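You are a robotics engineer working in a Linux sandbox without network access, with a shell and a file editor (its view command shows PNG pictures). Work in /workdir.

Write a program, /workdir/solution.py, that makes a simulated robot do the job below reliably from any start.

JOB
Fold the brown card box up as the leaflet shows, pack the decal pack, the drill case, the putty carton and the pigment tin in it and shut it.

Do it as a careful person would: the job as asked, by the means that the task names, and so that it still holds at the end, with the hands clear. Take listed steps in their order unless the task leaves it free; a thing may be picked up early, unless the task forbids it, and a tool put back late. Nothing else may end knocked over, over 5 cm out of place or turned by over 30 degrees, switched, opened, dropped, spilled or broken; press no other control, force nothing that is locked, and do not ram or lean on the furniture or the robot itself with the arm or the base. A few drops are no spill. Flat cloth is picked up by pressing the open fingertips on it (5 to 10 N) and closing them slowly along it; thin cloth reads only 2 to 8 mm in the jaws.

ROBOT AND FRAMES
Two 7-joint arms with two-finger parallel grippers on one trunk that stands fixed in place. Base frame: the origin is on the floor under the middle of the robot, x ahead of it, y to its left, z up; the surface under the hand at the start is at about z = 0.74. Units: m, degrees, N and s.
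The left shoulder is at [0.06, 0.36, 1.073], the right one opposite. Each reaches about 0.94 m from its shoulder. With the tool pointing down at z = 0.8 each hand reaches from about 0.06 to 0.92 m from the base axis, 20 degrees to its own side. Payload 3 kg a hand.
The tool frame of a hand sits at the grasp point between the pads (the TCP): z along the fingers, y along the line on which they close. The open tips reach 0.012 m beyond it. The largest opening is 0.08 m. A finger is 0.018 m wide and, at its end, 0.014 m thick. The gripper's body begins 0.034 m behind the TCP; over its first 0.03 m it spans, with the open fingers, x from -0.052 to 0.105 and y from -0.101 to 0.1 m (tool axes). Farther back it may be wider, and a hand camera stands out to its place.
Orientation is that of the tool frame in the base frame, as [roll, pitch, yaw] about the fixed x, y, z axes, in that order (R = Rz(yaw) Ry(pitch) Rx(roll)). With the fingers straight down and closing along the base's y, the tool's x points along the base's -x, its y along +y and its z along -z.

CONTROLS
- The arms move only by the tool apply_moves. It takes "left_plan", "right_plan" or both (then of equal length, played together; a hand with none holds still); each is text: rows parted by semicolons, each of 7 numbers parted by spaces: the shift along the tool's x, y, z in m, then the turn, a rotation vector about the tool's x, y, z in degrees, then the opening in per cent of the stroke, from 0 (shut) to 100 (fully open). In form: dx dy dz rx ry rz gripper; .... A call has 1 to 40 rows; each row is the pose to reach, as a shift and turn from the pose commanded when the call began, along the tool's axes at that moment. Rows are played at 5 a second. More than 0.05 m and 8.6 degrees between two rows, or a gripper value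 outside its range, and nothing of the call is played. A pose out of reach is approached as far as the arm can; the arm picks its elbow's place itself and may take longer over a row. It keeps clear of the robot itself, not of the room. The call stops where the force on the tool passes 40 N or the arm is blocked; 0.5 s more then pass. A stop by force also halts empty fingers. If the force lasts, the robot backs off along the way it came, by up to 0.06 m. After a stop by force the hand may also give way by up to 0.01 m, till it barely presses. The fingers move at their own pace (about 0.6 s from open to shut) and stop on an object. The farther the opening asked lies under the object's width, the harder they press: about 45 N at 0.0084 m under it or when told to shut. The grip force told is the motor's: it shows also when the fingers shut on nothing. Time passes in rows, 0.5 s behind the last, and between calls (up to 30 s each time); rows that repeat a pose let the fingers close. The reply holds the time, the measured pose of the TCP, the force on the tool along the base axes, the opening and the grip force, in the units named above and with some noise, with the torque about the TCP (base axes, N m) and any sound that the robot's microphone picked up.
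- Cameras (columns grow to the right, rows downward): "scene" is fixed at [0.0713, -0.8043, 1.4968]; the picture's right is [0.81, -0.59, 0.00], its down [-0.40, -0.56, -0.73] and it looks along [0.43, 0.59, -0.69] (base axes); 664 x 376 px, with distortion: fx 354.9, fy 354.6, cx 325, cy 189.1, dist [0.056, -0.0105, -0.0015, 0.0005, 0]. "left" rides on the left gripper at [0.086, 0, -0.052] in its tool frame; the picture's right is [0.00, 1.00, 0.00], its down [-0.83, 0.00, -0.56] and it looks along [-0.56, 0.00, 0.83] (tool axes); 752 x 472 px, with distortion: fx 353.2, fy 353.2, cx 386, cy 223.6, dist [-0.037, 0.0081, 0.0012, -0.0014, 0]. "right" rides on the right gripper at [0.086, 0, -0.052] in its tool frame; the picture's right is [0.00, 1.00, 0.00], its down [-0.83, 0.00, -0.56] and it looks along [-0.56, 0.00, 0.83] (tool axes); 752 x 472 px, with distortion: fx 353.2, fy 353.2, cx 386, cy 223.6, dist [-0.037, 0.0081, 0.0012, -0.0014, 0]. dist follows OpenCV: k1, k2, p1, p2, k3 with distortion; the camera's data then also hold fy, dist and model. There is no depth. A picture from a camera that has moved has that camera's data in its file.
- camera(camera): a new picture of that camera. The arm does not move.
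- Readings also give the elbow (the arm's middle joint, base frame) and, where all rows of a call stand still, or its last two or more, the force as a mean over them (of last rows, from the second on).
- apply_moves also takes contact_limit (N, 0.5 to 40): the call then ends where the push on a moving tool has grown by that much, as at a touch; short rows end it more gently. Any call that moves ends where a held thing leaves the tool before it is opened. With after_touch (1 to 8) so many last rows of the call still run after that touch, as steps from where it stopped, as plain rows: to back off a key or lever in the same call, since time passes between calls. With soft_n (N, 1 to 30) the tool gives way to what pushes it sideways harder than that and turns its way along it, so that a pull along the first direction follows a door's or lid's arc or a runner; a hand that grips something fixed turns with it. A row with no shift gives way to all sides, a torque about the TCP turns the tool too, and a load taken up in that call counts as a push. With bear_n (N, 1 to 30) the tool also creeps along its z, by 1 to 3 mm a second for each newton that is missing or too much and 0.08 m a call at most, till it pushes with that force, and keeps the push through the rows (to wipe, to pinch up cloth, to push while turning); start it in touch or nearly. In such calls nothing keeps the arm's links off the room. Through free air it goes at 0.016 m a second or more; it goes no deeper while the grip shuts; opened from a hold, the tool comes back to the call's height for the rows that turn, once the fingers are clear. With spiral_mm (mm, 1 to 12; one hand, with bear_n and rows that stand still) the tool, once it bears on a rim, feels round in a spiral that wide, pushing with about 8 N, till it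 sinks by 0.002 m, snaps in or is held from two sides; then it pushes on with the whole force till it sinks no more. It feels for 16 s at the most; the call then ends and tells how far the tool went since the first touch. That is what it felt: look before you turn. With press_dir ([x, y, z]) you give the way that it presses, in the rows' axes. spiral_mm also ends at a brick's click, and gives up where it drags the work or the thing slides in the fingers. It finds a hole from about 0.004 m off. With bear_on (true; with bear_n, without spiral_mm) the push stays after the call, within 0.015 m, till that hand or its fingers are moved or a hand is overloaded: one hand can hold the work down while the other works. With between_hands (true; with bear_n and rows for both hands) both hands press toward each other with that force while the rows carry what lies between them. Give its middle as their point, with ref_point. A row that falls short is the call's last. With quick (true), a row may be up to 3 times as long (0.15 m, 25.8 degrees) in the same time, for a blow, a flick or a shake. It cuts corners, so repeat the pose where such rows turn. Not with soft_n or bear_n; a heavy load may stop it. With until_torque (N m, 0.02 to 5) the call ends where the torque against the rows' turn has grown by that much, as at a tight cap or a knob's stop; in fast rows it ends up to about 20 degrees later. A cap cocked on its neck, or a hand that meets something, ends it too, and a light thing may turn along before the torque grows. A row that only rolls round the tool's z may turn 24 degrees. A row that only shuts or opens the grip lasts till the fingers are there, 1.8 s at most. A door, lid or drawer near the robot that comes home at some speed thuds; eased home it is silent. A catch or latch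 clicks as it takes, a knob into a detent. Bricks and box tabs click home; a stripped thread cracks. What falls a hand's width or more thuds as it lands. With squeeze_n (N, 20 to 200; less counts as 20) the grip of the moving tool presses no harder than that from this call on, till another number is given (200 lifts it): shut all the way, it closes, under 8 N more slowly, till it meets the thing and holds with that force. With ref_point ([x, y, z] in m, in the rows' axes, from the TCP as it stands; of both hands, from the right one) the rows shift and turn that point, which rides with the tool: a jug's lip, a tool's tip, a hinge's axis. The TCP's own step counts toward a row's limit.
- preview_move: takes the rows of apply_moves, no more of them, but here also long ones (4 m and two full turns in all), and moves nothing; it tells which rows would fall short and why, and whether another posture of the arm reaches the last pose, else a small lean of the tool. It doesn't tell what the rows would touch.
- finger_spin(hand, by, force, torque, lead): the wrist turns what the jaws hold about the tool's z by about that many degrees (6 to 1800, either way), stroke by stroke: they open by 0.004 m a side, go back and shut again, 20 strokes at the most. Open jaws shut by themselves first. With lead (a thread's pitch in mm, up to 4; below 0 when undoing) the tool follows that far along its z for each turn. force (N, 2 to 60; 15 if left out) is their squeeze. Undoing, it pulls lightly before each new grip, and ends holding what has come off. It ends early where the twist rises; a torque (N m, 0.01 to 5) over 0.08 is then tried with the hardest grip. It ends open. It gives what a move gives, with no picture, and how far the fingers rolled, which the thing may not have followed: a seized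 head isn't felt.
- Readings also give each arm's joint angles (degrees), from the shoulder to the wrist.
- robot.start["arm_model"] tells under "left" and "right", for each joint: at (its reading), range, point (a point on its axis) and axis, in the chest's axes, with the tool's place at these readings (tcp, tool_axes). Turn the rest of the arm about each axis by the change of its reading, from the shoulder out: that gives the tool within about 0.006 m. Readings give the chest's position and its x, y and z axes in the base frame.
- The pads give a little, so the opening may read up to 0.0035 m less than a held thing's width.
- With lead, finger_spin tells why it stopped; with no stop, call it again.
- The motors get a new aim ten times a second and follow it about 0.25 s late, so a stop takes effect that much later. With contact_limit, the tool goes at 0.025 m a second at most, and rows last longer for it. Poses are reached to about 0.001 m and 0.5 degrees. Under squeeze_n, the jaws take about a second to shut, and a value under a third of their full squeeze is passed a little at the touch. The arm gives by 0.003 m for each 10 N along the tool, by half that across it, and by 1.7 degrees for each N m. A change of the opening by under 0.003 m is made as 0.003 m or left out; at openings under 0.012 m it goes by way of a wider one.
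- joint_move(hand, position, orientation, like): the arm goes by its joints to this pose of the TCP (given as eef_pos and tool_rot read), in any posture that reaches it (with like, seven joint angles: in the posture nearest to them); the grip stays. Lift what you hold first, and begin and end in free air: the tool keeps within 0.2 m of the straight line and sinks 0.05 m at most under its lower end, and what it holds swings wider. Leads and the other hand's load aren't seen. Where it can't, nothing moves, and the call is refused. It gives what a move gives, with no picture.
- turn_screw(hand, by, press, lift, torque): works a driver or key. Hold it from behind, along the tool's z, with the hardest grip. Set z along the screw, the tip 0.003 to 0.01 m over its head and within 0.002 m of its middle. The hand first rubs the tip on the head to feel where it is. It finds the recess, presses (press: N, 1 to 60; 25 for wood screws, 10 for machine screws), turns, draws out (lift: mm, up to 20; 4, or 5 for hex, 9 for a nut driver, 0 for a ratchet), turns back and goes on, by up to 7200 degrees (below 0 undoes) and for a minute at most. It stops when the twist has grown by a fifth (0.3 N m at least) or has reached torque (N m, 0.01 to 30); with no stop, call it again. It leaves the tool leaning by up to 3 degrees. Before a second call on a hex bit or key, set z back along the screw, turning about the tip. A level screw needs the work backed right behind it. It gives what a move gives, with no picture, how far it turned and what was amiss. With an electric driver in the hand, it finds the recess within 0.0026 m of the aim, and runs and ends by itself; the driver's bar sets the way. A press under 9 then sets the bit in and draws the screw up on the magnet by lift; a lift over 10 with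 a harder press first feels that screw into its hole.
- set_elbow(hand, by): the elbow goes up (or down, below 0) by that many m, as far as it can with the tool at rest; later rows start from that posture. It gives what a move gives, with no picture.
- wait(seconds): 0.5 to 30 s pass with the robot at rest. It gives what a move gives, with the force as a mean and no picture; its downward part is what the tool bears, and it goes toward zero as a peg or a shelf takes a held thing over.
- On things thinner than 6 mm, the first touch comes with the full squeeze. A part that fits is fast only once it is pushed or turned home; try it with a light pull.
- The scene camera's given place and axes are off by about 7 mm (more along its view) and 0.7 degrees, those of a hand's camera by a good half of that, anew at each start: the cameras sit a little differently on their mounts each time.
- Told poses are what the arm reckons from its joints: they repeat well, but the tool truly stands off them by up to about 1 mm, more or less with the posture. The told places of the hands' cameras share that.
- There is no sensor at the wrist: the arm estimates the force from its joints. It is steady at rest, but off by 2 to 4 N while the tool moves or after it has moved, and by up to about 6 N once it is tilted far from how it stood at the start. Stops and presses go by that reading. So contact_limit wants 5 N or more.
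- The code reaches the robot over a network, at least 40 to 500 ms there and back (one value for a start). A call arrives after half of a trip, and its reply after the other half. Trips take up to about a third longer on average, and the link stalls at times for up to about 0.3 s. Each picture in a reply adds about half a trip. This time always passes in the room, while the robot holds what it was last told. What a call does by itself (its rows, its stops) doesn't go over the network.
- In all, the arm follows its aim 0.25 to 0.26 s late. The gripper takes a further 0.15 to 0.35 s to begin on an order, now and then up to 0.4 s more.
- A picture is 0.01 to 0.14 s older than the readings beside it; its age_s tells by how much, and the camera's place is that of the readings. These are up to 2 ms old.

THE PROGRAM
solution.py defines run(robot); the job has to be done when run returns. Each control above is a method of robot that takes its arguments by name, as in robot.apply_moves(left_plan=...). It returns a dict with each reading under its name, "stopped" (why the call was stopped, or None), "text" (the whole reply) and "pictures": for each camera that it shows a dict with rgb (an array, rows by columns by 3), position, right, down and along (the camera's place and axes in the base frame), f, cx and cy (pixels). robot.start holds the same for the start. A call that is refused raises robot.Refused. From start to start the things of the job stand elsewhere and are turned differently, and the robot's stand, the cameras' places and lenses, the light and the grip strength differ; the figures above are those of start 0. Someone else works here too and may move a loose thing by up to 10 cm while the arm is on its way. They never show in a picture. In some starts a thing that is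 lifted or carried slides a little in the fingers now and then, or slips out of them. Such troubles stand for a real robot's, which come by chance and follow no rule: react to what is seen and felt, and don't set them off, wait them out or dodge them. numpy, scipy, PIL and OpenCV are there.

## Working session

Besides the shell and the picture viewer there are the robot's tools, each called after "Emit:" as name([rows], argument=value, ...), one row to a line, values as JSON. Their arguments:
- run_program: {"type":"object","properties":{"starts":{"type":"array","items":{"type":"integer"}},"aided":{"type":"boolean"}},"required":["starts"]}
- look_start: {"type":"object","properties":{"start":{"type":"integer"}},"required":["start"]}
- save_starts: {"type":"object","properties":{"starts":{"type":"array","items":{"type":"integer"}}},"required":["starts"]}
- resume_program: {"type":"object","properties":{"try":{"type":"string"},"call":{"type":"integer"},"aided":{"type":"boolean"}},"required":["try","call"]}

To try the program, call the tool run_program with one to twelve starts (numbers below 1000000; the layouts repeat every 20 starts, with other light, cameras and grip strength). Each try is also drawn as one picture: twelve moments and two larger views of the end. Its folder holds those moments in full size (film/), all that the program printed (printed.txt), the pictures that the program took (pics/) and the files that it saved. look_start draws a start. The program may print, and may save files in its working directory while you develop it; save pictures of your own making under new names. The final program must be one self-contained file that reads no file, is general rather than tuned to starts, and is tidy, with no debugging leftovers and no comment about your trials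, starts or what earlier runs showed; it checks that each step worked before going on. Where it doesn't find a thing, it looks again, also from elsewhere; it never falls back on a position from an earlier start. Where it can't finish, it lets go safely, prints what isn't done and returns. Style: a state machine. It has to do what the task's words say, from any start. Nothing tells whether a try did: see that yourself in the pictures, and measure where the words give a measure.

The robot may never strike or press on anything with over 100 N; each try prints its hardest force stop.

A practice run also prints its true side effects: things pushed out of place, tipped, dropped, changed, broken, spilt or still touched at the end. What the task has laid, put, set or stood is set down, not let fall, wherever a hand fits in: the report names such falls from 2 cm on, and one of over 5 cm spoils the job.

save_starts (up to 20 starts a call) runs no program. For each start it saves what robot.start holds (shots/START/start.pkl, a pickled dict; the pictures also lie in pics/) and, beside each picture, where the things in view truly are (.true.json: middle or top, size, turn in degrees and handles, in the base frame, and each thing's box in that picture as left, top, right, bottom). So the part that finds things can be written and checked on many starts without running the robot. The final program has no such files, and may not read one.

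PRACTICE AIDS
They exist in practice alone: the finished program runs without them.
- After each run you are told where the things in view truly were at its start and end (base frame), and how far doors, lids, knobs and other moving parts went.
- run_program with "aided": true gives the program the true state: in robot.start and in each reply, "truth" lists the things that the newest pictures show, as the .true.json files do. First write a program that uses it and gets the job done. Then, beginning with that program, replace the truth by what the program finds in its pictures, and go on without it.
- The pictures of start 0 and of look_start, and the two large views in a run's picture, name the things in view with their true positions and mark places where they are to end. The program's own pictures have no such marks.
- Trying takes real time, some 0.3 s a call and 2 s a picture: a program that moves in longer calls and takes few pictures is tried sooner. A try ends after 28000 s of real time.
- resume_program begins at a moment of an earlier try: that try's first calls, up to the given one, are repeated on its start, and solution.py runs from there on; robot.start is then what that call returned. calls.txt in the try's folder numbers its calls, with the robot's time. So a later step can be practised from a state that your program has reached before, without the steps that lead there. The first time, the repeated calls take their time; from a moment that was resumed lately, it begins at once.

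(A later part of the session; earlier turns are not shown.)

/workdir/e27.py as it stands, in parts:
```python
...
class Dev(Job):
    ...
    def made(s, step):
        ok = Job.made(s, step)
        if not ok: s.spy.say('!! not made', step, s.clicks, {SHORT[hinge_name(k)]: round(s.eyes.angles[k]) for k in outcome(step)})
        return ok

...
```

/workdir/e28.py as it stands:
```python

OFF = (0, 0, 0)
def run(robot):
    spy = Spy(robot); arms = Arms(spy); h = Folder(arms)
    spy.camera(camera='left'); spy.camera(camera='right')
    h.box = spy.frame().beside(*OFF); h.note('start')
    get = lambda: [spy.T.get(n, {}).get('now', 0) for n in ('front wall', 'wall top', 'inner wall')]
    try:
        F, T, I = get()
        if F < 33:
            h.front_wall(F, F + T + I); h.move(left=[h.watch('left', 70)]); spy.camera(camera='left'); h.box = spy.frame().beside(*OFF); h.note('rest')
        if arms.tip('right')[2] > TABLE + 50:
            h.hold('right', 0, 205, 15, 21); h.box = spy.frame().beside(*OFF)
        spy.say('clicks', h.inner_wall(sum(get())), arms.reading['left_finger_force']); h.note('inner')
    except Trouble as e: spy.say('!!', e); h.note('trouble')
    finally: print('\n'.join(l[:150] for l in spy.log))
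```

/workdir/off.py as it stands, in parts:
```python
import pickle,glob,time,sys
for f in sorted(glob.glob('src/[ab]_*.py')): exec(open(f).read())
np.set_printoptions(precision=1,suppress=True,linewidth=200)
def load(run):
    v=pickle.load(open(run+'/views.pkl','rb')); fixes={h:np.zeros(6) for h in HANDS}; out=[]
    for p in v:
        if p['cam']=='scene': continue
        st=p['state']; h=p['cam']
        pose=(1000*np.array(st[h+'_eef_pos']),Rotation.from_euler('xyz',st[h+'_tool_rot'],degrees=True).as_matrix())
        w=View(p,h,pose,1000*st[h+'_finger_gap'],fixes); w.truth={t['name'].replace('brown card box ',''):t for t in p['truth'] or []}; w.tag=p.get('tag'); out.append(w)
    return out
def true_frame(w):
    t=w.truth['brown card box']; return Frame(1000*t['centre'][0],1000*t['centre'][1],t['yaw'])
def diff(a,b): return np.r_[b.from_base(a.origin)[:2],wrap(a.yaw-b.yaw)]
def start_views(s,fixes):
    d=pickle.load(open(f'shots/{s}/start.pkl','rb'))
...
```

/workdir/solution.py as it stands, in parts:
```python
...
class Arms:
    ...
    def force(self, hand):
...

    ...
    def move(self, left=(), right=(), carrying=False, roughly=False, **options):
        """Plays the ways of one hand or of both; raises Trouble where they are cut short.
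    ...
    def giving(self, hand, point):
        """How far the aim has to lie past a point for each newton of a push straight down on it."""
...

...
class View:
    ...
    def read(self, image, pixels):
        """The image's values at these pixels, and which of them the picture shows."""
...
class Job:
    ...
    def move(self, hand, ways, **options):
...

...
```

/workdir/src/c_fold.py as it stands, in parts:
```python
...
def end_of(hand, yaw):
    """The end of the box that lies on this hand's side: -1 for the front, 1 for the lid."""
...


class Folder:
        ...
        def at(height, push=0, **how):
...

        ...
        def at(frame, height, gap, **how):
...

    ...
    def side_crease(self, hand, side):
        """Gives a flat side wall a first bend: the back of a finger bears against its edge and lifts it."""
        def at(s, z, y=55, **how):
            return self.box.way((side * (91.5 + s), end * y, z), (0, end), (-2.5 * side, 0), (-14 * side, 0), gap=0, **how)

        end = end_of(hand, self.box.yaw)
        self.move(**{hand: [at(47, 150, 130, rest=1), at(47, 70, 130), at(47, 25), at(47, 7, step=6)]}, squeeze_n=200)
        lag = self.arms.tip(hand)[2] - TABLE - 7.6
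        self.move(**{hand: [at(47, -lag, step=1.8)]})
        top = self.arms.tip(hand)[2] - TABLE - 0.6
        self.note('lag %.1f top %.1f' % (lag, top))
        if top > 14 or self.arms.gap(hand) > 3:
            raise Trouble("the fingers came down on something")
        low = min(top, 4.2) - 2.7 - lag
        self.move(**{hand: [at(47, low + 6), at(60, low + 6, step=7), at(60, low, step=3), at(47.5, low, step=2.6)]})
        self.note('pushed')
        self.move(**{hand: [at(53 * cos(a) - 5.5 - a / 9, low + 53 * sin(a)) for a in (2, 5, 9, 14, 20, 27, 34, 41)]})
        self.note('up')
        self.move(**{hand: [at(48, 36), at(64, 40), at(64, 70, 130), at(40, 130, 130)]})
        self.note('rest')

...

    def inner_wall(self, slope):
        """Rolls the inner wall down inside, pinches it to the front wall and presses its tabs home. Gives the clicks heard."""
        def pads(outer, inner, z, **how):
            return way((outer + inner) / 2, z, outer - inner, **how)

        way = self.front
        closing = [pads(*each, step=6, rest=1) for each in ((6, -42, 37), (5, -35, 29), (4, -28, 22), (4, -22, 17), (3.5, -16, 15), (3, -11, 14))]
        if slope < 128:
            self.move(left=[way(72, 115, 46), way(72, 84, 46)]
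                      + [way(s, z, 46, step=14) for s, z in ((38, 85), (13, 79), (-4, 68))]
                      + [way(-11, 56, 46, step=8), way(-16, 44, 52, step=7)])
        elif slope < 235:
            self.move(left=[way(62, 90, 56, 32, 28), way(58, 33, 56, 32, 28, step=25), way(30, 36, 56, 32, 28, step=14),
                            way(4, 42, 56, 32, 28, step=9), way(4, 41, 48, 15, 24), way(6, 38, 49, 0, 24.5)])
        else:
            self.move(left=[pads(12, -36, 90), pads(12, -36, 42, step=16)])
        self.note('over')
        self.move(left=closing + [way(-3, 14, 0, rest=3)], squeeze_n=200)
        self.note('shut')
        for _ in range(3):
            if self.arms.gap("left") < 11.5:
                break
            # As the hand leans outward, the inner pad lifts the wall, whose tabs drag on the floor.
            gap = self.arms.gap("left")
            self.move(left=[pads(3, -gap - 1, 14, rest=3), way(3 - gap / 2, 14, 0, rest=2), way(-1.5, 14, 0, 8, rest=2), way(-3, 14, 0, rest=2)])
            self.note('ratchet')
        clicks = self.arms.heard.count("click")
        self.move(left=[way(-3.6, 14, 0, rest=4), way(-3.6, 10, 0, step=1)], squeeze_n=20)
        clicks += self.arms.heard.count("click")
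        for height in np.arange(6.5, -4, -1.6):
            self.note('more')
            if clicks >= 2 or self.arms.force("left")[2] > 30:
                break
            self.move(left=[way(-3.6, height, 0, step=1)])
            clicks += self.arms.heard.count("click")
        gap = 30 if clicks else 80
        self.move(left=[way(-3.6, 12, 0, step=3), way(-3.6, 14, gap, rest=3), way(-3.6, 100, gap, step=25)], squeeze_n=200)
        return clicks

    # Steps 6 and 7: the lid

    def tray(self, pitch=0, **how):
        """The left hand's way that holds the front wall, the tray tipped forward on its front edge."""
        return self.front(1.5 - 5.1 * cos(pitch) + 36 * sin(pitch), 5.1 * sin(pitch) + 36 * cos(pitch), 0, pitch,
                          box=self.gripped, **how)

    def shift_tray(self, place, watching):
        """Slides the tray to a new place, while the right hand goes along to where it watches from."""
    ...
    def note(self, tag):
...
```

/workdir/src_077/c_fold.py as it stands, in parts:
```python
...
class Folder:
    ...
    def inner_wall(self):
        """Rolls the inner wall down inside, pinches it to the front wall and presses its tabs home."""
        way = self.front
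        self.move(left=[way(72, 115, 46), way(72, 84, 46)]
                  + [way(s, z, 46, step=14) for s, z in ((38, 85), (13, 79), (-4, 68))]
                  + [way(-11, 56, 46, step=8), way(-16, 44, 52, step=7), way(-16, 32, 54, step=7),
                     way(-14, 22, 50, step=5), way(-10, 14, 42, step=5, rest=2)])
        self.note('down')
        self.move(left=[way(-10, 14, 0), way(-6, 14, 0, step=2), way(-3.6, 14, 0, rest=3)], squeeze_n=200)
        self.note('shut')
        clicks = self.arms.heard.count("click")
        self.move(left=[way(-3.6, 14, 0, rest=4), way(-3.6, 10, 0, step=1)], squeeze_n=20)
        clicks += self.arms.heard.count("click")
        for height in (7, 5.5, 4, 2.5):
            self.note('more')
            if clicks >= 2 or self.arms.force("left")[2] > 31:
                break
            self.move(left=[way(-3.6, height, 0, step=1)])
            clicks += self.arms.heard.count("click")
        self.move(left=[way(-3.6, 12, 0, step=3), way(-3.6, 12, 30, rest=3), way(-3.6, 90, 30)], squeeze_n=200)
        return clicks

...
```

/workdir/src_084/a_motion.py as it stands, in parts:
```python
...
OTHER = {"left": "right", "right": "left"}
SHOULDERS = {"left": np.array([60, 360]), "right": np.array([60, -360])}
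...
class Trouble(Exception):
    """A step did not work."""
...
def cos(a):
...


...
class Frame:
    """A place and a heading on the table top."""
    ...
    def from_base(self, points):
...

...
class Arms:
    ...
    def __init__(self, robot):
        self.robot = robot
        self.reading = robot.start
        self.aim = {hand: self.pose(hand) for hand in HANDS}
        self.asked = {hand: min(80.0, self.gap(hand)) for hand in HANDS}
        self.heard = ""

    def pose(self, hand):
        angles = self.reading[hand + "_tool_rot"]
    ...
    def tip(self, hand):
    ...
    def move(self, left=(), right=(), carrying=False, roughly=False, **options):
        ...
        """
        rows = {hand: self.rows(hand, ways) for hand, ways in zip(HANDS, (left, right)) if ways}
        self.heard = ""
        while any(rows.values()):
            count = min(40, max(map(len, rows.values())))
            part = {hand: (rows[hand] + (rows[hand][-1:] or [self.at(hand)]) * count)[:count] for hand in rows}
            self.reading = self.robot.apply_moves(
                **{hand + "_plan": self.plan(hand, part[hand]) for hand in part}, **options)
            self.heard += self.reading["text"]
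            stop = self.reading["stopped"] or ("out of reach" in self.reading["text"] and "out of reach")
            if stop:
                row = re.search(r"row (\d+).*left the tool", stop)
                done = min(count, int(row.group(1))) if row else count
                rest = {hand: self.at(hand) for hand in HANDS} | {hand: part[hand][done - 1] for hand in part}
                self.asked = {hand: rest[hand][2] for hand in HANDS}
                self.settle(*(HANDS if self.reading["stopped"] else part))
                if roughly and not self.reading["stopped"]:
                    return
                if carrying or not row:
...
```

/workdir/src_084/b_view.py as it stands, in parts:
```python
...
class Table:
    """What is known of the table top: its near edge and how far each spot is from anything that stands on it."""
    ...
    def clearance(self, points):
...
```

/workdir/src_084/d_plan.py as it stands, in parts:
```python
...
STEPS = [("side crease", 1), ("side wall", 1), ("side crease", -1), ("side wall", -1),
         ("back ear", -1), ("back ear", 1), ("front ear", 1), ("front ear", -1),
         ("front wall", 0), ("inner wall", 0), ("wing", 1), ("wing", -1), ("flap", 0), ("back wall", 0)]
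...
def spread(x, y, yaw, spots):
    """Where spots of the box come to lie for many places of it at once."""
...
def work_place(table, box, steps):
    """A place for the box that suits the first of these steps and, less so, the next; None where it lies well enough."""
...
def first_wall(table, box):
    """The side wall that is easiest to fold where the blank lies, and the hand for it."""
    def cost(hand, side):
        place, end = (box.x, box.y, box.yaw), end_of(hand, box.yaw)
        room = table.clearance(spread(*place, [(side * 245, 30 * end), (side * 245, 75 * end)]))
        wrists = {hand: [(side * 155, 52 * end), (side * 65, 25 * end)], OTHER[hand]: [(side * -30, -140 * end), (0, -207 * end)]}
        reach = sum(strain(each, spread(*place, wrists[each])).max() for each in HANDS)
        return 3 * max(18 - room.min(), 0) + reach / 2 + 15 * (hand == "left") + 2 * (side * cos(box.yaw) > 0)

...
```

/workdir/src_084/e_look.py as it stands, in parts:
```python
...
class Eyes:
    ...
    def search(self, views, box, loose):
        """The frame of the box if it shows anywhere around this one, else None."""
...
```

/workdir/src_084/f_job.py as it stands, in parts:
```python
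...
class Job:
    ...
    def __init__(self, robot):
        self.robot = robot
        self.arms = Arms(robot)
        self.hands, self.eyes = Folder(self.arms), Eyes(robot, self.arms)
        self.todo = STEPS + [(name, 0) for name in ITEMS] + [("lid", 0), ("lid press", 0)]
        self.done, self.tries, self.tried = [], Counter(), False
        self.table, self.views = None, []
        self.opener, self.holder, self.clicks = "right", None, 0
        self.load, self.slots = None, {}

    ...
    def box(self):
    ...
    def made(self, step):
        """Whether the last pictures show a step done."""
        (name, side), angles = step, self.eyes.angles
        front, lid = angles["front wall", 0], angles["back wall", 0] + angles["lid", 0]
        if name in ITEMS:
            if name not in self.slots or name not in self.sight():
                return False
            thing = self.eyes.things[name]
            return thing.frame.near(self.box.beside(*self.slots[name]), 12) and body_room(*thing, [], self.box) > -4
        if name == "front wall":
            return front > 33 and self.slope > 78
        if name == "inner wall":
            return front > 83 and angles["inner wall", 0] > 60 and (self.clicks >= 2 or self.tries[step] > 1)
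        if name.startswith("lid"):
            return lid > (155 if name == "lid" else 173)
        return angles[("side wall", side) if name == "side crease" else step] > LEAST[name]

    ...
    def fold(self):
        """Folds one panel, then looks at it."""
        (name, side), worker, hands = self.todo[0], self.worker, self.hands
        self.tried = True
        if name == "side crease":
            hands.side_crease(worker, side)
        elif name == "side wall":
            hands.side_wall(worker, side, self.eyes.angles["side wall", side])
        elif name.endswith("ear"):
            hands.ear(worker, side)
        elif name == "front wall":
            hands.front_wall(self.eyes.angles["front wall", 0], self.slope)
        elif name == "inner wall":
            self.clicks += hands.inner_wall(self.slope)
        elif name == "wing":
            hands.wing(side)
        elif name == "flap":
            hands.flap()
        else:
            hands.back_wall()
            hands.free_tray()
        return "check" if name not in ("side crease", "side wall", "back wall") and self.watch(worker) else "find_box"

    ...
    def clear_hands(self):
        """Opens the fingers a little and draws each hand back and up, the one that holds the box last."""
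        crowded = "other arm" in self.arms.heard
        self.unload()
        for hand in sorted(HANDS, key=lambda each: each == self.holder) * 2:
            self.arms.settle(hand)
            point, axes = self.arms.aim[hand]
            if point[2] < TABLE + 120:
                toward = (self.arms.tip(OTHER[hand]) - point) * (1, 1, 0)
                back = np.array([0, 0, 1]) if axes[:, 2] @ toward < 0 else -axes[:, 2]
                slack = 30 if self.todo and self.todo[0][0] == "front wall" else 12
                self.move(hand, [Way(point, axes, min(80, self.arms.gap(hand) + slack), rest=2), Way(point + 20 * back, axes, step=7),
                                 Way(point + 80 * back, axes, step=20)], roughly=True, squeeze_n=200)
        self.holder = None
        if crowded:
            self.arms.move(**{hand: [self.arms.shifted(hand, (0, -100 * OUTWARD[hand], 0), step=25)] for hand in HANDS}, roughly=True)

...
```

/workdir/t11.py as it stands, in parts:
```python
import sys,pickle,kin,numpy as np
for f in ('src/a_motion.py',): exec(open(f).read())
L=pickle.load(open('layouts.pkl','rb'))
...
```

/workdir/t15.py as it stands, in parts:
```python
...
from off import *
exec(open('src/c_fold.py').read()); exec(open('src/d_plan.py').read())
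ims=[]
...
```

```bash
cd /workdir && python3 - <<'EOF'
p='src/c_fold.py'; s=open(p).read()
a=s.index("    def inner_wall("); b=s.index("    # Steps 6 and 7")
s=s[:a]+'''    def inner_wall(self, slope):
        """Rolls the inner wall down inside, pinches it to the front wall and presses its tabs home. Gives the clicks heard."""
        def pads(outer, inner, z, **how):
            return way((outer + inner) / 2, z, outer - inner, **how)

        def pressing(push):
            down = way(-3, 17, 0, step=1.2)
            down.point += push * self.arms.giving("left", down.point)
            return down

        way = self.front
        if slope < 128:
            self.move(left=[way(72, 115, 46), way(72, 84, 46)]
                      + [way(s, z, 46, step=14) for s, z in ((38, 85), (13, 79), (-4, 68))]
                      + [way(-11, 56, 46, step=8), way(-16, 44, 52, step=7)])
        elif slope < 235:
            self.move(left=[way(62, 90, 56, 32, 28), way(58, 33, 56, 32, 28, step=25), way(30, 36, 56, 32, 28, step=14),
                            way(4, 42, 56, 32, 28, step=9), way(4, 41, 48, 15, 24), way(6, 38, 49, 0, 24.5)])
        else:
            self.move(left=[pads(12, -36, 90), pads(12, -36, 42, step=16)])
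        self.note('over')
        ways = [pads(*each, step=6, rest=1) for each in ((6, -42, 37), (5, -35, 29), (4.5, -28, 23), (4.5, -22, 19), (4.5, -16, 17))]
        for _ in range(4):
            # As the hand leans outward, the inner pad lifts the wall, whose tabs drag on the floor.
            self.move(left=ways + [way(-2, 18, 14, 3), way(-0.5, 20, 0, 8, rest=3), way(-3, 17, 0, rest=2)], squeeze_n=200)
            self.note('shut')
            if self.arms.gap("left") < 11.5:
                break
            ways = [pads(4, -self.arms.gap("left") - 1, 14, rest=3)]
        clicks = self.arms.heard.count("click")
        self.move(left=[way(-3, 17, 0, rest=4)], squeeze_n=20)
        for push in range(16, 62, 4):
            if clicks >= 2 or np.linalg.norm(self.arms.force("left")) > 32:
                break
            self.move(left=[pressing(push)])
            clicks += self.arms.heard.count("click")
            self.note('more')
        gap = 30 if clicks else 80
        self.move(left=[way(-3, 14, 0, step=3), way(-3, 15, gap, rest=3), way(-3, 100, gap, step=25)], squeeze_n=200)
        return clicks

'''+s[b:]
open(p,'w').write(s)
EOF
./mk.sh e28.py; python3 lint.py solution.py | grep -v 'unused local\|in top'
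```

```text
unused globals ['Job', '_', 'outline_of', 'run']
unused method Job run
unused method Spy save
unread attrs []
longest line 211 lines 1764
```

Emit:
resume_program(try="runs/077_start43", call=122, aided=true)

```text
start 43: the program ran to its end; ended at 393 s after 25 calls; force stops 0; side effects: swap box lid is still touched; picture: runs/090_start43/film.png
truly, at the start (base frame, m): brown card box middle [0.437, -0.297, 0.741], turned -8.0 degrees; decal pack middle [0.392, 0.14, 0.756], turned 168.0 degrees; brown card box inside top [0.437, -0.295, 0.743], turned -8.0 degrees; drill case middle [0.362, 0.209, 0.756], turned 177.0 degrees; putty carton middle [0.373, 0.074, 0.757], turned 175.0 degrees; pigment tin middle [0.434, 0.254, 0.757], turned 172.0 degrees; brown card box right back ear middle [0.568, -0.218, 0.741], turned to 0.0 degrees (shut 90.0, open 0.0); brown card box right side middle [0.553, -0.314, 0.741], turned to -0.0 degrees (shut 90.0, open 0.0); brown card box right lid wing middle [0.571, -0.121, 0.741], turned to 0.0 degrees (shut 90.0, open 0.0); brown card box back wall middle [0.451, -0.2, 0.741], turned to -0.0 degrees (shut 90.0, open 0.0); box leaflet middle [0.8, -0.192, 0.873], turned -82.0 degrees; brown card box lid middle [0.465, -0.108, 0.741], turned to 0.0 degrees (shut 90.0, open 0.0); brown card box right front ear middle [0.539, -0.411, 0.741], turned to -0.0 degrees (shut 90.0, open 0.0); folded blue t-shirt middle [0.687, 0.341, 0.771], turned -89.0 degrees; brown card box front wall middle [0.422, -0.394, 0.741], turned to -0.0 degrees (shut 90.0, open 0.0); supplies board middle [0.386, 0.165, 0.744], turned 172.0 degrees
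truly, at the end (base frame, m): brown card box middle [0.493, -0.223, 0.742], turned -168.0 degrees; brown card box inside top [0.493, -0.225, 0.743], turned -168.0 degrees; brown card box lid middle [0.532, -0.411, 0.741], turned to 0.0 degrees (shut 90.0, open 0.0); brown card box wall top middle [0.479, -0.156, 0.795], turned to 80.0 degrees (shut 90.0, open 0.0); brown card box lid flap middle [0.55, -0.497, 0.741], turned to 0.1 degrees (shut 90.0, open 0.0); brown card box inner wall middle [0.48, -0.16, 0.77], turned to 99.1 degrees (shut 90.0, open 0.0); brown card box front wall middle [0.478, -0.153, 0.768], turned to 89.5 degrees (shut 90.0, open 0.0); brown card box left front ear middle [0.54, -0.144, 0.769], turned to 89.6 degrees (shut 90.0, open 0.0); brown card box back wall middle [0.513, -0.32, 0.741], turned to -0.0 degrees (shut 90.0, open 0.0); brown card box right front ear middle [0.418, -0.169, 0.768], turned to 89.6 degrees (shut 90.0, open 0.0); brown card box right lid wing middle [0.428, -0.436, 0.742], turned to 0.2 degrees (shut 90.0, open 0.0); brown card box left lid wing middle [0.637, -0.392, 0.742], turned to 0.5 degrees (shut 90.0, open 0.0); brown card box left side middle [0.583, -0.205, 0.768], turned to 88.8 degrees (shut 90.0, open 0.0); brown card box right side middle [0.403, -0.242, 0.768], turned to 89.2 degrees (shut 90.0, open 0.0); brown card box right back ear middle [0.445, -0.301, 0.768], turned to 94.3 degrees (shut 90.0, open 0.0); brown card box left back ear middle [0.568, -0.276, 0.769], turned to 93.4 degrees (shut 90.0, open 0.0)
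truly, parts that move: brown card box right back ear turns from 90 (shut) to 0 (open) degrees: 0 at the start, 0 to 94.4 on the way, 94.3 at the end; brown card box right side turns from 90 (shut) to 0 (open) degrees: -0 at the start, -0 to 89.5 on the way, 89.2 at the end; brown card box right lid wing turns from 90 (shut) to 0 (open) degrees: 0 at the start, 0 to 0.2 on the way, 0.2 at the end; brown card box back wall turns from 90 (shut) to 0 (open) degrees: -0 at the start, -0.3 to 2.2 on the way, -0 at the end; brown card box lid turns from 90 (shut) to 0 (open) degrees: 0 at the start, 0 to 0.2 on the way, 0 at the end; brown card box right front ear turns from 90 (shut) to 0 (open) degrees: -0 at the start, -0 to 96.1 on the way, 89.6 at the end; brown card box front wall turns from 90 (shut) to 0 (open) degrees: -0 at the start, -0.2 to 90.8 on the way, 89.5 at the end; brown card box lid flap turns from 90 (shut) to 0 (open) degrees: 0.1 at the start, 0.1 to 0.1 on the way, 0.1 at the end
#2 326s start l[-40 -69 191] g80 F[0 0 -1] r[1 198 5] g80 F[-1 -3 18] S+=86 S-=87 eb+=94 eb-=94 ef+=95 ef-=95 | box [0. 0. 0.] 
#4 333s lag 0.2 table 0.6 l[0 -151 2] g80 F[1 0 7]
#6 338s lifted l[-1 -121 46] g80 F[-1 -8 2] r[2 202 5] g80 F[-1 5 17] F=2 T=27 I=20 | box [-0.3 3.1 -0.2] 
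#7 339s off l[0 -148 44] g80 F[-2 0 -1] F=-0 T=8 I=5
#8 343s pushed l[0 -90 58] g80 F[-1 -4 0] F=6 T=59 I=19
#9 347s gripped l[0 -128 29] g3 F[1 2 -1] T=56 I=16
#11 352s swung l[0 -61 81] g3 F[0 -4 1] r[1 200 5] g80 F[-1 2 18] F=88 T=21 I=2 B=2
#13 359s rolled l[-1 -7 51] g51 F[0 -5 12] S+=89 F=91 T=83 I=24 B=-0
#16 365s rest l[1 -72 190] g80 F[1 -1 0] F=51 T=45 I=10 | box [0. 0. 0.] 
#17 372s over l[0 -56 45] g52 F[-1 -1 3] S-=89 F=91 T=88 I=19
#18 377s shut l[0 -68 22] g15 F[3 -5 10] r[1 196 5] g80 F[0 -4 18] ef+=90 ef-=90 T=73 I=96 | box [0.7 -2.2 0.1] 
#19 380s shut l[0 -71 16] g9 F[1 -6 1] T=79 I=102
#21 385s more l[0 -71 14] g9 F[-2 -3 8]
#22 386s more
#23 388s more l[0 -71 14] g9 F[-1 -2 15]
   >> 24 ['heard: click, click']
#24 389s more
clicks 2 0.1
#25 392s inner l[0 -69 100] g30 F[-1 -1 -2] I=99
```

Emit:
resume_program(try="runs/084_start70", call=130, aided=true)

```text
start 70: the program ran to its end; ended at 373 s after 14 calls; force stops 0; side effects: swap box lid is still touched; picture: runs/091_start70/film.png
truly, at the start (base frame, m): brown card box middle [0.436, -0.178, 0.741], turned -178.0 degrees; decal pack middle [0.627, 0.169, 0.756], turned -97.0 degrees; brown card box inside top [0.436, -0.18, 0.743], turned -178.0 degrees; drill case middle [0.561, 0.133, 0.756], turned -88.0 degrees; putty carton middle [0.694, 0.156, 0.757], turned -90.0 degrees; pigment tin middle [0.509, 0.2, 0.757], turned -93.0 degrees; brown card box left side middle [0.554, -0.175, 0.741], turned to -0.0 degrees (shut 90.0, open 0.0); folded blue t-shirt middle [0.737, 0.391, 0.771], turned -89.0 degrees; brown card box left front ear middle [0.551, -0.078, 0.741], turned to -0.0 degrees (shut 90.0, open 0.0); brown card box left back ear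 middle [0.556, -0.273, 0.741], turned to 0.0 degrees (shut 90.0, open 0.0); supplies board middle [0.603, 0.161, 0.744], turned -93.0 degrees; folded blue t-shirt middle [0.747, 0.395, 0.75], turned -91.0 degrees; brown card box front wall middle [0.433, -0.08, 0.741], turned to -0.0 degrees (shut 90.0, open 0.0); brown card box back wall middle [0.438, -0.277, 0.741], turned to -0.0 degrees (shut 90.0, open 0.0); brown card box wall top middle [0.432, -0.05, 0.741], turned to -0.0 degrees (shut 90.0, open 0.0); brown card box inner wall middle [0.431, -0.021, 0.741], turned to 0.0 degrees (shut 90.0, open 0.0)
truly, at the end (base frame, m): brown card box middle [0.501, -0.165, 0.742], turned -176.0 degrees; brown card box inside top [0.501, -0.167, 0.743], turned -176.0 degrees; drill case middle [0.561, 0.133, 0.756], turned -88.0 degrees; pigment tin middle [0.509, 0.2, 0.757], turned -93.0 degrees; brown card box lid middle [0.516, -0.356, 0.741], turned to 0.0 degrees (shut 90.0, open 0.0); brown card box inner wall middle [0.495, -0.085, 0.8], turned to 69.4 degrees (shut 90.0, open 0.0); brown card box wall top middle [0.493, -0.061, 0.787], turned to 35.4 degrees (shut 90.0, open 0.0); brown card box lid flap middle [0.523, -0.444, 0.742], turned to 0.5 degrees (shut 90.0, open 0.0); brown card box front wall middle [0.494, -0.078, 0.763], turned to 52.0 degrees (shut 90.0, open 0.0); brown card box back wall middle [0.509, -0.263, 0.741], turned to -0.0 degrees (shut 90.0, open 0.0); brown card box right front ear middle [0.433, -0.102, 0.769], turned to 88.6 degrees (shut 90.0, open 0.0); brown card box left front ear middle [0.559, -0.092, 0.769], turned to 88.7 degrees (shut 90.0, open 0.0); brown card box right lid wing middle [0.41, -0.368, 0.742], turned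 to 0.4 degrees (shut 90.0, open 0.0); brown card box left lid wing middle [0.623, -0.351, 0.742], turned to 0.2 degrees (shut 90.0, open 0.0); brown card box right side middle [0.409, -0.173, 0.768], turned to 88.1 degrees (shut 90.0, open 0.0); brown card box left side middle [0.594, -0.158, 0.768], turned to 88.0 degrees (shut 90.0, open 0.0)
truly, parts that move: brown card box left side turns from 90 (shut) to 0 (open) degrees: -0 at the start, -0 to 88 on the way, 88 at the end; brown card box left front ear turns from 90 (shut) to 0 (open) degrees: -0 at the start, -0 to 95.5 on the way, 88.7 at the end; brown card box left back ear turns from 90 (shut) to 0 (open) degrees: 0 at the start, 0 to 95.2 on the way, 95.2 at the end; brown card box front wall turns from 90 (shut) to 0 (open) degrees: -0 at the start, -0 to 90.6 on the way, 52 at the end; brown card box back wall turns from 90 (shut) to 0 (open) degrees: -0 at the start, -1.4 to -0 on the way, -0 at the end; brown card box wall top turns from 90 (shut) to 0 (open) degrees: -0 at the start, -0 to 62.5 on the way, 35.4 at the end; brown card box inner wall turns from 90 (shut) to 0 (open) degrees: 0 at the start, 0 to 121.6 on the way, 69.4 at the end; brown card box lid turns from 90 (shut) to 0 (open) degrees: 0 at the start, 0 to 1 on the way, 0 at the end
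#2 345s start l[1 -72 190] g80 F[0 0 2] r[1 196 6] g80 F[0 2 19] eb+=95 eb-=95 ef+=94 F=51 T=8 I=57 | box [0. 0. 0.] 
#3 352s over l[0 -55 45] g52 F[0 0 4] S-=87 ef-=96 F=91 T=16 I=98
#4 357s shut l[1 -70 19] g9 F[4 -5 8] r[1 194 6] g80 F[1 0 20] S+=88 ef+=90 ef-=90 T=58 I=122 | box [0.6 -2.1 0. ] 
#6 361s more l[1 -70 19] g9 F[1 -2 20] T=60 I=119
#7 362s more l[1 -70 17] g9 F[0 -3 21]
#8 363s more
#9 364s more l[1 -70 13] g9 F[-3 0 22]
#10 365s more
#11 367s more l[1 -70 13] g9 F[-2 1 27]
#12 368s more l[1 -70 13] g9 F[-3 1 31]
#13 369s more l[1 -70 13] g9 F[-3 1 35] T=62 I=117
clicks 0 0.1
#14 373s inner l[0 -69 100] g80 F[0 -1 -1] F=52 T=35 I=69
```

```bash
cd /workdir && cat t34.py ev.py | head -90; ls t*.py; grep -l first_wall t*.py
```

```text
from ev import *
run=sys.argv[1]; vs=load(run)
w=vs[3]; box=w.true; T=Table(vs[:4],box)
im=np.uint8(np.clip(T.room*2+100,0,255)); im=cv2.cvtColor(im,cv2.COLOR_GRAY2BGR); im[T.room<0]=(0,0,160)
im=cv2.resize(im,None,fx=3,fy=3,interpolation=0)
def px(p): return np.int32(np.round(((np.array(p)[...,:2]-T.CORNER)/5*3+1)[...,::-1]))
for v in vs:
    if v.true and v.hand=='right' and 'find_box' in v.tag and v.i<40:
        cv2.polylines(im,[px(v.true.to_base(np.c_[cv2.convexHull(np.float32(STRIP))[:,0],np.zeros(len(cv2.convexHull(np.float32(STRIP))))]))],True,(0,255,0),1)
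t=w.T['box leaflet']; print(t)
cv2.circle(im,px(1000*np.array(t['centre'])),4,(255,0,0),-1)
a=cv2.resize(np.uint8(vs[3].rgb[...,::-1]),None,fx=.9,fy=.9); im=im[::-1,::-1]
H=max(a.shape[0],im.shape[0]); pad=lambda x: np.pad(x,((0,H-x.shape[0]),(0,0),(0,0)))
cv2.imwrite('v/a.png',np.hstack([pad(im),pad(a)]))
import pickle,glob,sys,time
for f in sorted(glob.glob('src/[a-e]_*.py')): exec(open(f).read())
np.set_printoptions(precision=1,suppress=True,linewidth=200)
LR={1:'right ',-1:'left ',0:''}
def hname(k): return {'side wall':LR[k[1]]+'side','wing':LR[k[1]]+'lid wing','flap':'lid flap'}.get(k[0],LR[k[1]]+k[0])
def tframe(T,seen):
    t=T['brown card box']; f=Frame(1000*t['centre'][0],1000*t['centre'][1],t['yaw'])
    P=np.array([f.from_base(1000*np.array(T[n]['centre'])) for n in('brown card box','lid','lid flap','back wall','front wall','wall top','inner wall') if n in seen] or [(0,0,0)])
    if np.ptp(P[:,1])<90: return f
    k,c=np.polyfit(P[:,1],P[:,0],1); return Frame(*f.to_base((c,0,0))[:2],f.yaw-np.clip(np.degrees(k),-.5,.5))
def load(run):
    v=pickle.load(open('runs/'+run+'/views.pkl','rb')); fixes=dict([p for p in v if p.get('fixes')][-1]['fixes']); out=[]
    for i,p in enumerate(v):
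        st=p['state']; h=p['cam']
        G={k:((1000*np.array(st[k+'_eef_pos']),Rotation.from_euler('xyz',st[k+'_tool_rot'],degrees=True).as_matrix()),1000*st[k+'_finger_gap']) for k in HANDS}
        w=View(p,h,G,fixes,'put' in p['tag'] and not p['tried']); w.i=i; w.tag=p['tag']; w.p=p
        T=dict(p['all']); seen=[t['name'].replace('brown card box ','') for t in p['truth'] or []]
        if i+1<len(v) and v[i+1]['state'] is st: T.update(v[i+1]['all'])
        w.T,w.seen=T,seen; w.true=tframe(T,seen) if 'brown card box' in T else None
        w.angles={k:T.get(hname(k),{}).get('now',0) for k in PANELS}; out.append(w)
    return out
def diff(a,b): return np.r_[b.from_base(a.origin)[:2],wrap(a.yaw-b.yaw)]
def draw(w,box,angles,sc=1.,keys=None):
    im=cv2.resize(np.uint8(np.clip(w.rgb*150/np.percentile(w.rgb,60),0,255))[...,::-1],None,fx=sc,fy=sc,interpolation=cv2.INTER_CUBIC)
    m,a,flat=(keys or Card(angles)).lines(box.from_base(w.eye))
    for p,q,f in zip(w.pixels(box.to_base(m-4*a)),w.pixels(box.to_base(m+4*a)),flat):
        if np.isfinite(p+q).all(): cv2.line(im,np.int32(((p+.5)*sc-.5)*16),np.int32(((q+.5)*sc-.5)*16),(255,255,0) if f else (0,255,0),1,cv2.LINE_AA,4)
    cv2.putText(im,'%d %s'%(w.i,w.tag),(4,16),0,.5,(0,255,255),1); return im
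def sheet(ims,n):
    ims=list(ims)
    while len(ims)%n: ims.append(ims[0]*0)
    cv2.imwrite('v/a.png',np.vstack([np.hstack(ims[i:i+n]) for i in range(0,len(ims),n)]))
t1.py
t10.py
t11.py
t12.py
t13.py
t14.py
t15.py
t2.py
t20.py
t21.py
t22.py
t23.py
t24.py
t25.py
t26.py
t27.py
t28.py
t29.py
t3.py
t30.py
t31.py
t32.py
t33.py
t34.py
t35.py
t4.py
t5.py
t6.py
t7.py
t8.py
t9.py
t14.py
t7.py
```

```bash
cd /workdir && cat t14.py | head -30; ls runs | grep -E '^0(6[6-9]|7[0-7]|84)' | tr '\n' ' '; for d in runs/*/views.pkl; do echo -n "$(dirname $d | sed 's/runs\///') "; done | tr ' ' '\n' | tail -60 | tr '\n' ' '
```

```text
import off,glob,numpy as np
from off import *
exec(open('src/c_fold.py').read()); exec(open('src/d_plan.py').read())
for l in range(20):
    g=sorted(glob.glob('runs/063_start%d'%(l+20))+glob.glob('runs/015_start%d'%l))
    if not g: continue
    vs=load(g[-1]); top=[v for v in vs if v.tag and 'survey' in v.tag] or vs[:2]; b=true_frame([v for v in top if v.hand=='right'][0])
    T=Table(top+start_views(l,vs[0].fixes),b); hand,side=first_wall(T,b)
    todo=[(n,side*e) for n,e in STEPS[:4]]+STEPS[4:]; o='%d %s %d (%d %d %d)'%(l,hand,side,b.x,b.y,b.yaw%360)
    for k in range(2,len(todo)):
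        p=work_place(T,b,todo[k:])
        if p: b=p; o+=' | %s%+d %d %d %d'%(todo[k][0][:7],todo[k][1],b.x,b.y,b.yaw)
    print(o)
066_start21 066_start38 067_start21 067_start38 068_start20 068_start21 068_start23 068_start33 068_start38 069_start20 069_start21 069_start33 069_start38 070_start21 070_start33 070_start38 071_start20 071_start21 071_start23 071_start33 071_start38 072_start20 072_start23 072_start29 072_start31 072_start38 072_start39 073_start42 073_start44 074_start44 075_start44 076_start44 077_start40 077_start43 077_start45 077_start46 077_start49 077_start58 077_start59 077_start64 084_start60 084_start61 084_start67 084_start68 084_start70 084_start71 084_start72 084_start73 084_start74 084_start75 084_start76 084_start77 057_start23 058_start21 059_start21 060_start21 061_start21 062_start21 063_start20 063_start21 063_start22 063_start23 063_start29 063_start38 064_start22 065_start20 065_start21 065_start23 065_start38 066_start21 066_start38 068_start20 068_start21 068_start23 068_start33 068_start38 069_start20 069_start21 069_start33 069_start38 070_start21 070_start33 070_start38 071_start20 071_start21 071_start23 071_start33 071_start38 072_start20 072_start23 072_start29 072_start31 072_start38 072_start39 073_start42 073_start44 077_start40 077_start43 077_start45 077_start46 077_start49 077_start58 077_start59 077_start64 084_start60 084_start68 084_start70 084_start73 084_start74 084_start75 084_start76 084_start77 
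```

```bash
cd /workdir && cat > t36.py <<'EOF'
import off,glob,numpy as np,pickle,os
from off import *
exec(open('src/c_fold.py').read()); exec(open('src/d_plan.py').read())
if not os.path.exists('tables.pkl'):
    out={}
    for l in range(20):
        g=sorted(glob.glob('runs/063_start%d'%(l+20))+glob.glob('runs/015_start%d'%l))
        if not g: continue
        vs=load(g[-1]); top=[v for v in vs if v.tag and 'survey' in v.tag] or vs[:2]; b=true_frame([v for v in top if v.hand=='right'][0])
        T=Table(top+start_views(l,vs[0].fixes),b); out[l]=(T.__dict__,(b.x,b.y,b.yaw))
    pickle.dump(out,open('tables.pkl','wb'))
for l,(d,b) in pickle.load(open('tables.pkl','rb')).items():
    T=Table.__new__(Table); T.__dict__.update(d); b=Frame(*b); hand,side=first_wall(T,b)
    end=end_of(hand,b.yaw); P=(b.x,b.y,b.yaw)
    r=lambda h,p: int(np.linalg.norm(spread(*P,[p])[0]-SHOULDERS[h]))
    o='%d %s %d (%d %d %d) work %d appr %d wall %d hold %d %d'%(l,hand,side,b.x,b.y,b.yaw%360,r(hand,(side*155,52*end)),r(hand,(side*155,130*end)),r(hand,(side*65,25*end)),r(OTHER[hand],(side*-30,-140*end)),r(OTHER[hand],(0,-207*end)))
    o+=' room %s'%[int(T.clearance(spread(*P,[(s*245,30*end),(s*245,75*end)])).min()) for s in (1,-1)]
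    todo=[(n,side*e) for n,e in STEPS[:4]]+STEPS[4:]
    for k in range(2,len(todo)):
        p=work_place(T,b,todo[k:])
        if p: b=p; o+=' | %s%+d %d %d %d'%(todo[k][0][:7],todo[k][1],b.x,b.y,b.yaw)
    print(o)
EOF
python3 t36.py | cut -c1-200
```

```text
Traceback (most recent call last):
  File "/workdir/t36.py", line 9, in <module>
    vs=load(g[-1]); top=[v for v in vs if v.tag and 'survey' in v.tag] or vs[:2]; b=true_frame([v for v in top if v.hand=='right'][0])
  File "/workdir/off.py", line 10, in load
    w=View(p,h,pose,1000*st[h+'_finger_gap'],fixes); w.truth={t['name'].replace('brown card box ',''):t for t in p['truth'] or []}; w.tag=p.get('tag'); out.append(w)
  File "<string>", line 19, in __init__
AttributeError: 'tuple' object has no attribute 'items'
```

```bash
cd /workdir && python3 - <<'EOF'
s=open('t36.py').read()
a=s.index("import off"); b=s.index("for l,(d,b) in")
s='''from ev import *
import os,re
if not os.path.exists('tables.pkl'):
    out={}
    for g in sorted(glob.glob('runs/0[78]*/views.pkl'),reverse=True):
        run=g.split('/')[1]; l=int(run.split('start')[1])%20
        if l in out: continue
        try:
            vs=load(run); b=vs[3].true; T=Table(vs[:4],b); out[l]=(T.__dict__,(b.x,b.y,b.yaw))
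        except Exception as e: print(run,e)
    pickle.dump(dict(sorted(out.items())),open('tables.pkl','wb'))
'''+s[b:]
open('t36.py','w').write(s)
EOF
python3 t36.py | cut -c1-200
```

```text
0 left 1 (416 -226 166) work 543 appr 484 wall 622 hold 351 313 room [146, -43] | side cr-1 380 -280 180 | back ea+1 510 -200 180 | front e-1 410 -240 186 | wing+1 475 -260 192 | wing-1 445 -230 180
1 right 1 (464 -259 207) work 289 appr 335 wall 360 hold 604 533 room [402, -26] | side cr-1 455 -370 189 | front e-1 460 -250 183 | wing+1 460 -270 192
2 right 1 (481 -178 160) work 317 appr 256 wall 395 hold 648 599 room [348, 24] | side cr-1 505 -350 177 | front e-1 500 -230 189
3 right 1 (437 -297 352) work 523 appr 519 wall 438 hold 631 607 room [49, 355] | side cr-1 465 -370 186 | front e-1 475 -250 192
4 left 1 (448 -187 165) work 521 appr 468 wall 605 hold 381 335 room [258, -39] | side cr-1 485 -370 180 | front e-1 460 -250 195
5 right 1 (502 -159 161) work 344 appr 283 wall 422 hold 650 603 room [167, 26] | side cr-1 515 -300 180 | front e-1 495 -220 192
6 right 1 (510 -171 182) work 324 appr 304 wall 418 hold 614 548 room [250, -31] | side cr-1 505 -310 180 | front e-1 505 -220 189
8 right 1 (523 -212 200) work 338 appr 362 wall 423 hold 617 544 room [417, -28] | side cr-1 500 -250 186 | front w+0 545 -190 183
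9 right 1 (402 -30 204) work 311 appr 293 wall 405 hold 400 326 room [382, 26] | side cr-1 385 -80 180 | back ea+1 465 -90 180 | wing+1 500 -240 189 | wing-1 460 -200 180
10 right -1 (436 -178 182) work 549 appr 538 wall 469 hold 525 495 room [417, 88] | side cr+1 505 -170 183 | wing+1 545 -190 183
11 right -1 (358 -60 184) work 524 appr 495 wall 459 hold 382 354 room [378, 77] | side cr+1 440 -90 183 | back ea+1 480 -110 186 | wing+1 550 -160 183
13 right 1 (528 -108 184) work 369 appr 341 wall 462 hold 587 523 room [286, -17] | side cr-1 495 -140 180 | wing+1 550 -140 183
14 right 1 (549 -284 191) work 346 appr 370 wall 431 hold 701 629 room [397, -71] | side cr-1 470 -210 183 | back ea+1 495 -200 189 | wing+1 465 -270 192
15 left 1 (457 -275 172) work 615 appr 550 wall 688 hold 411 387 room [207, -5] | side cr-1 500 -370 177 | front e-1 495 -240 189
16 right 1 (445 -175 152) work 308 appr 235 wall 370 hold 639 597 room [274, 75] | side cr-1 510 -300 180 | front e-1 505 -220 189
17 right 1 (479 -196 190) work 288 appr 289 wall 381 hold 592 520 room [379, -57] | side cr-1 490 -350 183 | front e-1 495 -230 192
18 left 1 (689 -217 145) work 693 appr 691 wall 786 hold 573 510 room [67, -12] | side cr-1 585 -210 183 | front e-1 565 -180 183
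19 right -1 (419 -207 166) work 501 appr 478 wall 431 hold 558 549 room [274, 110] | side cr+1 535 -190 180 | front e-1 520 -210 189
```

```bash
cd /workdir && for d in runs/07[237]_start* runs/084_start*; do [ -f $d/log.txt ] && grep -A5 "== fold \[('side crease'" $d/log.txt | grep -E "== fold| pushed| up |stopped| rest " | sed -E "s/== fold \[\('side crease', (-?1)\)\]/\n$(basename $d | sed 's/.*start//') \1/; s/#[0-9]+ [0-9]+s //; s/ g0 F/F/; s/\| box.*//; s/ *>> [0-9]+ \['stopped in row ([0-9]) \((.).*/STOP\1\2/; s/up .*(S[+-]=[0-9]+).*/\1/; s/rest .*(S[+-]=[0-9]+).*/\1/; s/pushed //" | tr '\n' ' ' | sed -E 's/ ([0-9]+ -?1 \[)/\n\1/g'; echo; done | grep -v '^ *$' | cut -c1-110 | column -c 220 | head -50
```

```text
bash: column: command not found
```

```bash
cd /workdir && python3 - <<'EOF'
import glob,re
for d in sorted(glob.glob('runs/07[237]_start*/log.txt')+glob.glob('runs/084_start*/log.txt')):
    t=open(d).read(); o=''
    for blk in t.split('== ')[1:]:
        m=re.match(r"fold \[\('side crease', (-?1)\)\]",blk)
        if not m: continue
        p=re.search(r"pushed.*? [lr]\[(-?\d+) (-?\d+) (-?\d+)\] g0 F\[(-?\d+)",blk); u=re.findall(r"(?:up|rest) .*S[+-]=(\d+)",blk); st=re.search(r"stopped in row (\d+)",blk)
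        if p: o+=' | %s z%s F%s %s %s'%(p.group(1),p.group(3),p.group(4),'/'.join(u),'STOP' if st else '')
    print(d.split('/')[1],o)
EOF
```

```text
072_start20  | 158 z2 F14 44/17  | -156 z2 F-7 44/17 
072_start23  | 157 z2 F7 45/18  | -156 z2 F-8 45/18 
072_start29  | 157 z1 F8 43/17  | -155 z1 F-8 44/17 
072_start31  | -156 z1 F-8 45/18  | 156 z1 F14 40/15 
072_start38  | 157 z2 F13 43/16  | -155 z1 F-8 45/18 
072_start39  | -156 z2 F-8 45/18  | 157 z1 F12 40/15 
073_start42  | 157 z1 F11 43/17  | -155 z2 F-6 44/18 
073_start44  | 158 z1 F10 43/17  | -156 z1 F-10 44/17 
077_start40  | 157 z1 F14 42/16  | -156 z2 F-11 46/18 
077_start43  | 157 z3 F7 45/18  | -157 z1 F-8 45/18 
077_start45  | 157 z1 F11 41/16  | -155 z1 F-7 45/18 
077_start46  | 158 z2 F13 43/17  | -154 z2 F-1 43/17 
077_start49  | 156 z1 F8 43/18  | -156 z1 F-10 45/18 
077_start58  | 156 z1 F16 42/16  | -155 z1 F-10 45/18 
077_start59  | -156 z1 F-7 43/17  | 157 z1 F6 41/15 
077_start64  | 154 z1 F4 42/15  | -157 z1 F-9 46/18 
084_start60  | 157 z0 F15 42/16  | -156 z2 F-7 45/18 
084_start68  | 157 z1 F11 44/17  | -155 z2 F-7 46/18 
084_start70  | -156 z3 F-8 46/18  | 157 z2 F10 41/16 
084_start73  | 157 z1 F9 42/16  | -156 z2 F-8 45/19 
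084_start74  | 159 z1 F17  STOP | 158 z1 F18  STOP | 159 z1 F16  STOP | -156 z2 F-6 44/18 
084_start75  | 157 z1 F12 44/17  | -156 z3 F-9 46/18 
084_start76  | 157 z1 F14 42  | -156 z2 F-8 46/19 
084_start77  | 158 z1 F15 40/15  | -155 z2 F-7 45/18 
```

```bash
cd /workdir && python3 - <<'EOF'
def sub(p,a,b):
    s=open(p).read(); assert s.count(a)==1,(p,a,s.count(a)); open(p,'w').write(s.replace(a,b))
sub('src/a_motion.py','''        self.heard = ""

    def pose''','''        self.heard, self.clicks = "", 0

    def pose''')
sub('src/a_motion.py','''            self.heard += self.reading["text"]
''','''            self.heard += self.reading["text"]
            self.clicks += self.reading["text"].count("click")
''')
p='src/c_fold.py'
sub(p,''' and presses its tabs home. Gives the clicks heard."""''',''' and presses its tabs home."""''')
sub(p,'''            ways = [pads(4, -self.arms.gap("left") - 1, 14, rest=3)]
        clicks = self.arms.heard.count("click")
''','''            ways = [pads(4, -self.arms.gap("left") - 1, 14, rest=3)]
        else:
            raise Trouble("the inner wall does not close")
''')
sub(p,'''            if clicks >= 2 or np''','''            if self.arms.clicks >= 2 or np''')
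sub(p,'''            clicks += self.arms.heard.count("click")
            self.note('more')
        gap = 30 if clicks else 80
''','''            self.note('more')
        gap = 30 if self.arms.clicks else 80
''')
sub(p,''' squeeze_n=200)
        return clicks
''',''' squeeze_n=200)
''')
sub(p,'''        self.move(**{hand: [at(53 * cos(a) - 5.5 - a / 9, low''','''        slack = np.clip(side * self.box.from_base(self.arms.tip(hand))[0] - 157, 0, 3)
        self.move(**{hand: [at(53 * cos(a) - 5.5 - a / 9 + slack, low''')
p='src/f_job.py'
sub(p,'''self.opener, self.holder, self.clicks = "right", None, 0''','''self.opener, self.holder, self.pinches = "right", None, 0''')
sub(p,'''(self.clicks >= 2 or self.tries[step] > 1)''','''(self.arms.clicks >= 2 or self.pinches > 1)''')
sub(p,'''            self.clicks += hands.inner_wall(self.slope)
''','''            hands.inner_wall(self.slope)
            self.pinches += 1
''')
sub(p,'''if axes[:, 2] @ toward < 0 else''','''if axes[:, 2] @ toward < 0 or hand == self.holder else''')
sub('src/d_plan.py','''(side * 155, 52 * end), (side * 65, 25 * end)],''','''(side * 155, 52 * end), (side * 135, 110 * end), (side * 65, 25 * end)],
                  ''')
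sub('e27.py','s.clicks','s.arms.clicks')
EOF
sed -i 's/^                   OTHER\[hand\]: \[(side \* -30/                  OTHER[hand]: [(side * -30/' src/d_plan.py; grep -n -A1 'wrists = {hand' src/d_plan.py; python3 t36.py | cut -c1-170; ./mk.sh e27.py; python3 lint.py solution.py | grep -v 'unused local\|in top'
```

```text
70:        wrists = {hand: [(side * 155, 52 * end), (side * 135, 110 * end), (side * 65, 25 * end)],
71-                  OTHER[hand]: [(side * -30, -140 * end), (0, -207 * end)]}
0 left 1 (416 -226 166) work 543 appr 484 wall 622 hold 351 313 room [146, -43] | side cr-1 380 -280 180 | back ea+1 510 -200 180 | front e-1 410 -240 186 | wing+1 475 -2
1 right 1 (464 -259 207) work 289 appr 335 wall 360 hold 604 533 room [402, -26] | side cr-1 455 -370 189 | front e-1 460 -250 183 | wing+1 460 -270 192
2 right -1 (481 -178 160) work 554 appr 522 wall 492 hold 592 599 room [348, 24] | side cr+1 490 -130 183 | wing+1 505 -230 189
3 right 1 (437 -297 352) work 523 appr 519 wall 438 hold 631 607 room [49, 355] | side cr-1 465 -370 186 | front e-1 475 -250 192
4 left 1 (448 -187 165) work 521 appr 468 wall 605 hold 381 335 room [258, -39] | side cr-1 485 -370 180 | front e-1 460 -250 195
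5 right 1 (502 -159 161) work 344 appr 283 wall 422 hold 650 603 room [167, 26] | side cr-1 515 -300 180 | front e-1 495 -220 192
6 right 1 (510 -171 182) work 324 appr 304 wall 418 hold 614 548 room [250, -31] | side cr-1 505 -310 180 | front e-1 505 -220 189
8 right 1 (523 -212 200) work 338 appr 362 wall 423 hold 617 544 room [417, -28] | side cr-1 500 -250 186 | front w+0 545 -190 183
9 right 1 (402 -30 204) work 311 appr 293 wall 405 hold 400 326 room [382, 26] | side cr-1 385 -80 180 | back ea+1 465 -90 180 | wing+1 500 -240 189 | wing-1 460 -200 180
10 right -1 (436 -178 182) work 549 appr 538 wall 469 hold 525 495 room [417, 88] | side cr+1 505 -170 183 | wing+1 545 -190 183
11 right -1 (358 -60 184) work 524 appr 495 wall 459 hold 382 354 room [378, 77] | side cr+1 440 -90 183 | back ea+1 480 -110 186 | wing+1 550 -160 183
13 right 1 (528 -108 184) work 369 appr 341 wall 462 hold 587 523 room [286, -17] | side cr-1 495 -140 180 | wing+1 550 -140 183
14 right 1 (549 -284 191) work 346 appr 370 wall 431 hold 701 629 room [397, -71] | side cr-1 470 -210 183 | back ea+1 495 -200 189 | wing+1 465 -270 192
15 left 1 (457 -275 172) work 615 appr 550 wall 688 hold 411 387 room [207, -5] | side cr-1 500 -370 177 | front e-1 495 -240 189
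16 right -1 (445 -175 152) work 501 appr 460 wall 450 hold 581 597 room [274, 75] | side cr+1 490 -140 183 | wing+1 550 -150 183
17 right 1 (479 -196 190) work 288 appr 289 wall 381 hold 592 520 room [379, -57] | side cr-1 490 -350 183 | front e-1 495 -230 192
18 left 1 (689 -217 145) work 693 appr 691 wall 786 hold 573 510 room [67, -12] | side cr-1 585 -210 183 | front e-1 565 -180 183
19 right -1 (419 -207 166) work 501 appr 478 wall 431 hold 558 549 room [274, 110] | side cr+1 535 -190 180 | front e-1 520 -210 189
unused globals ['_', 'outline_of', 'run']
unread attrs []
longest line 221 lines 1807
```

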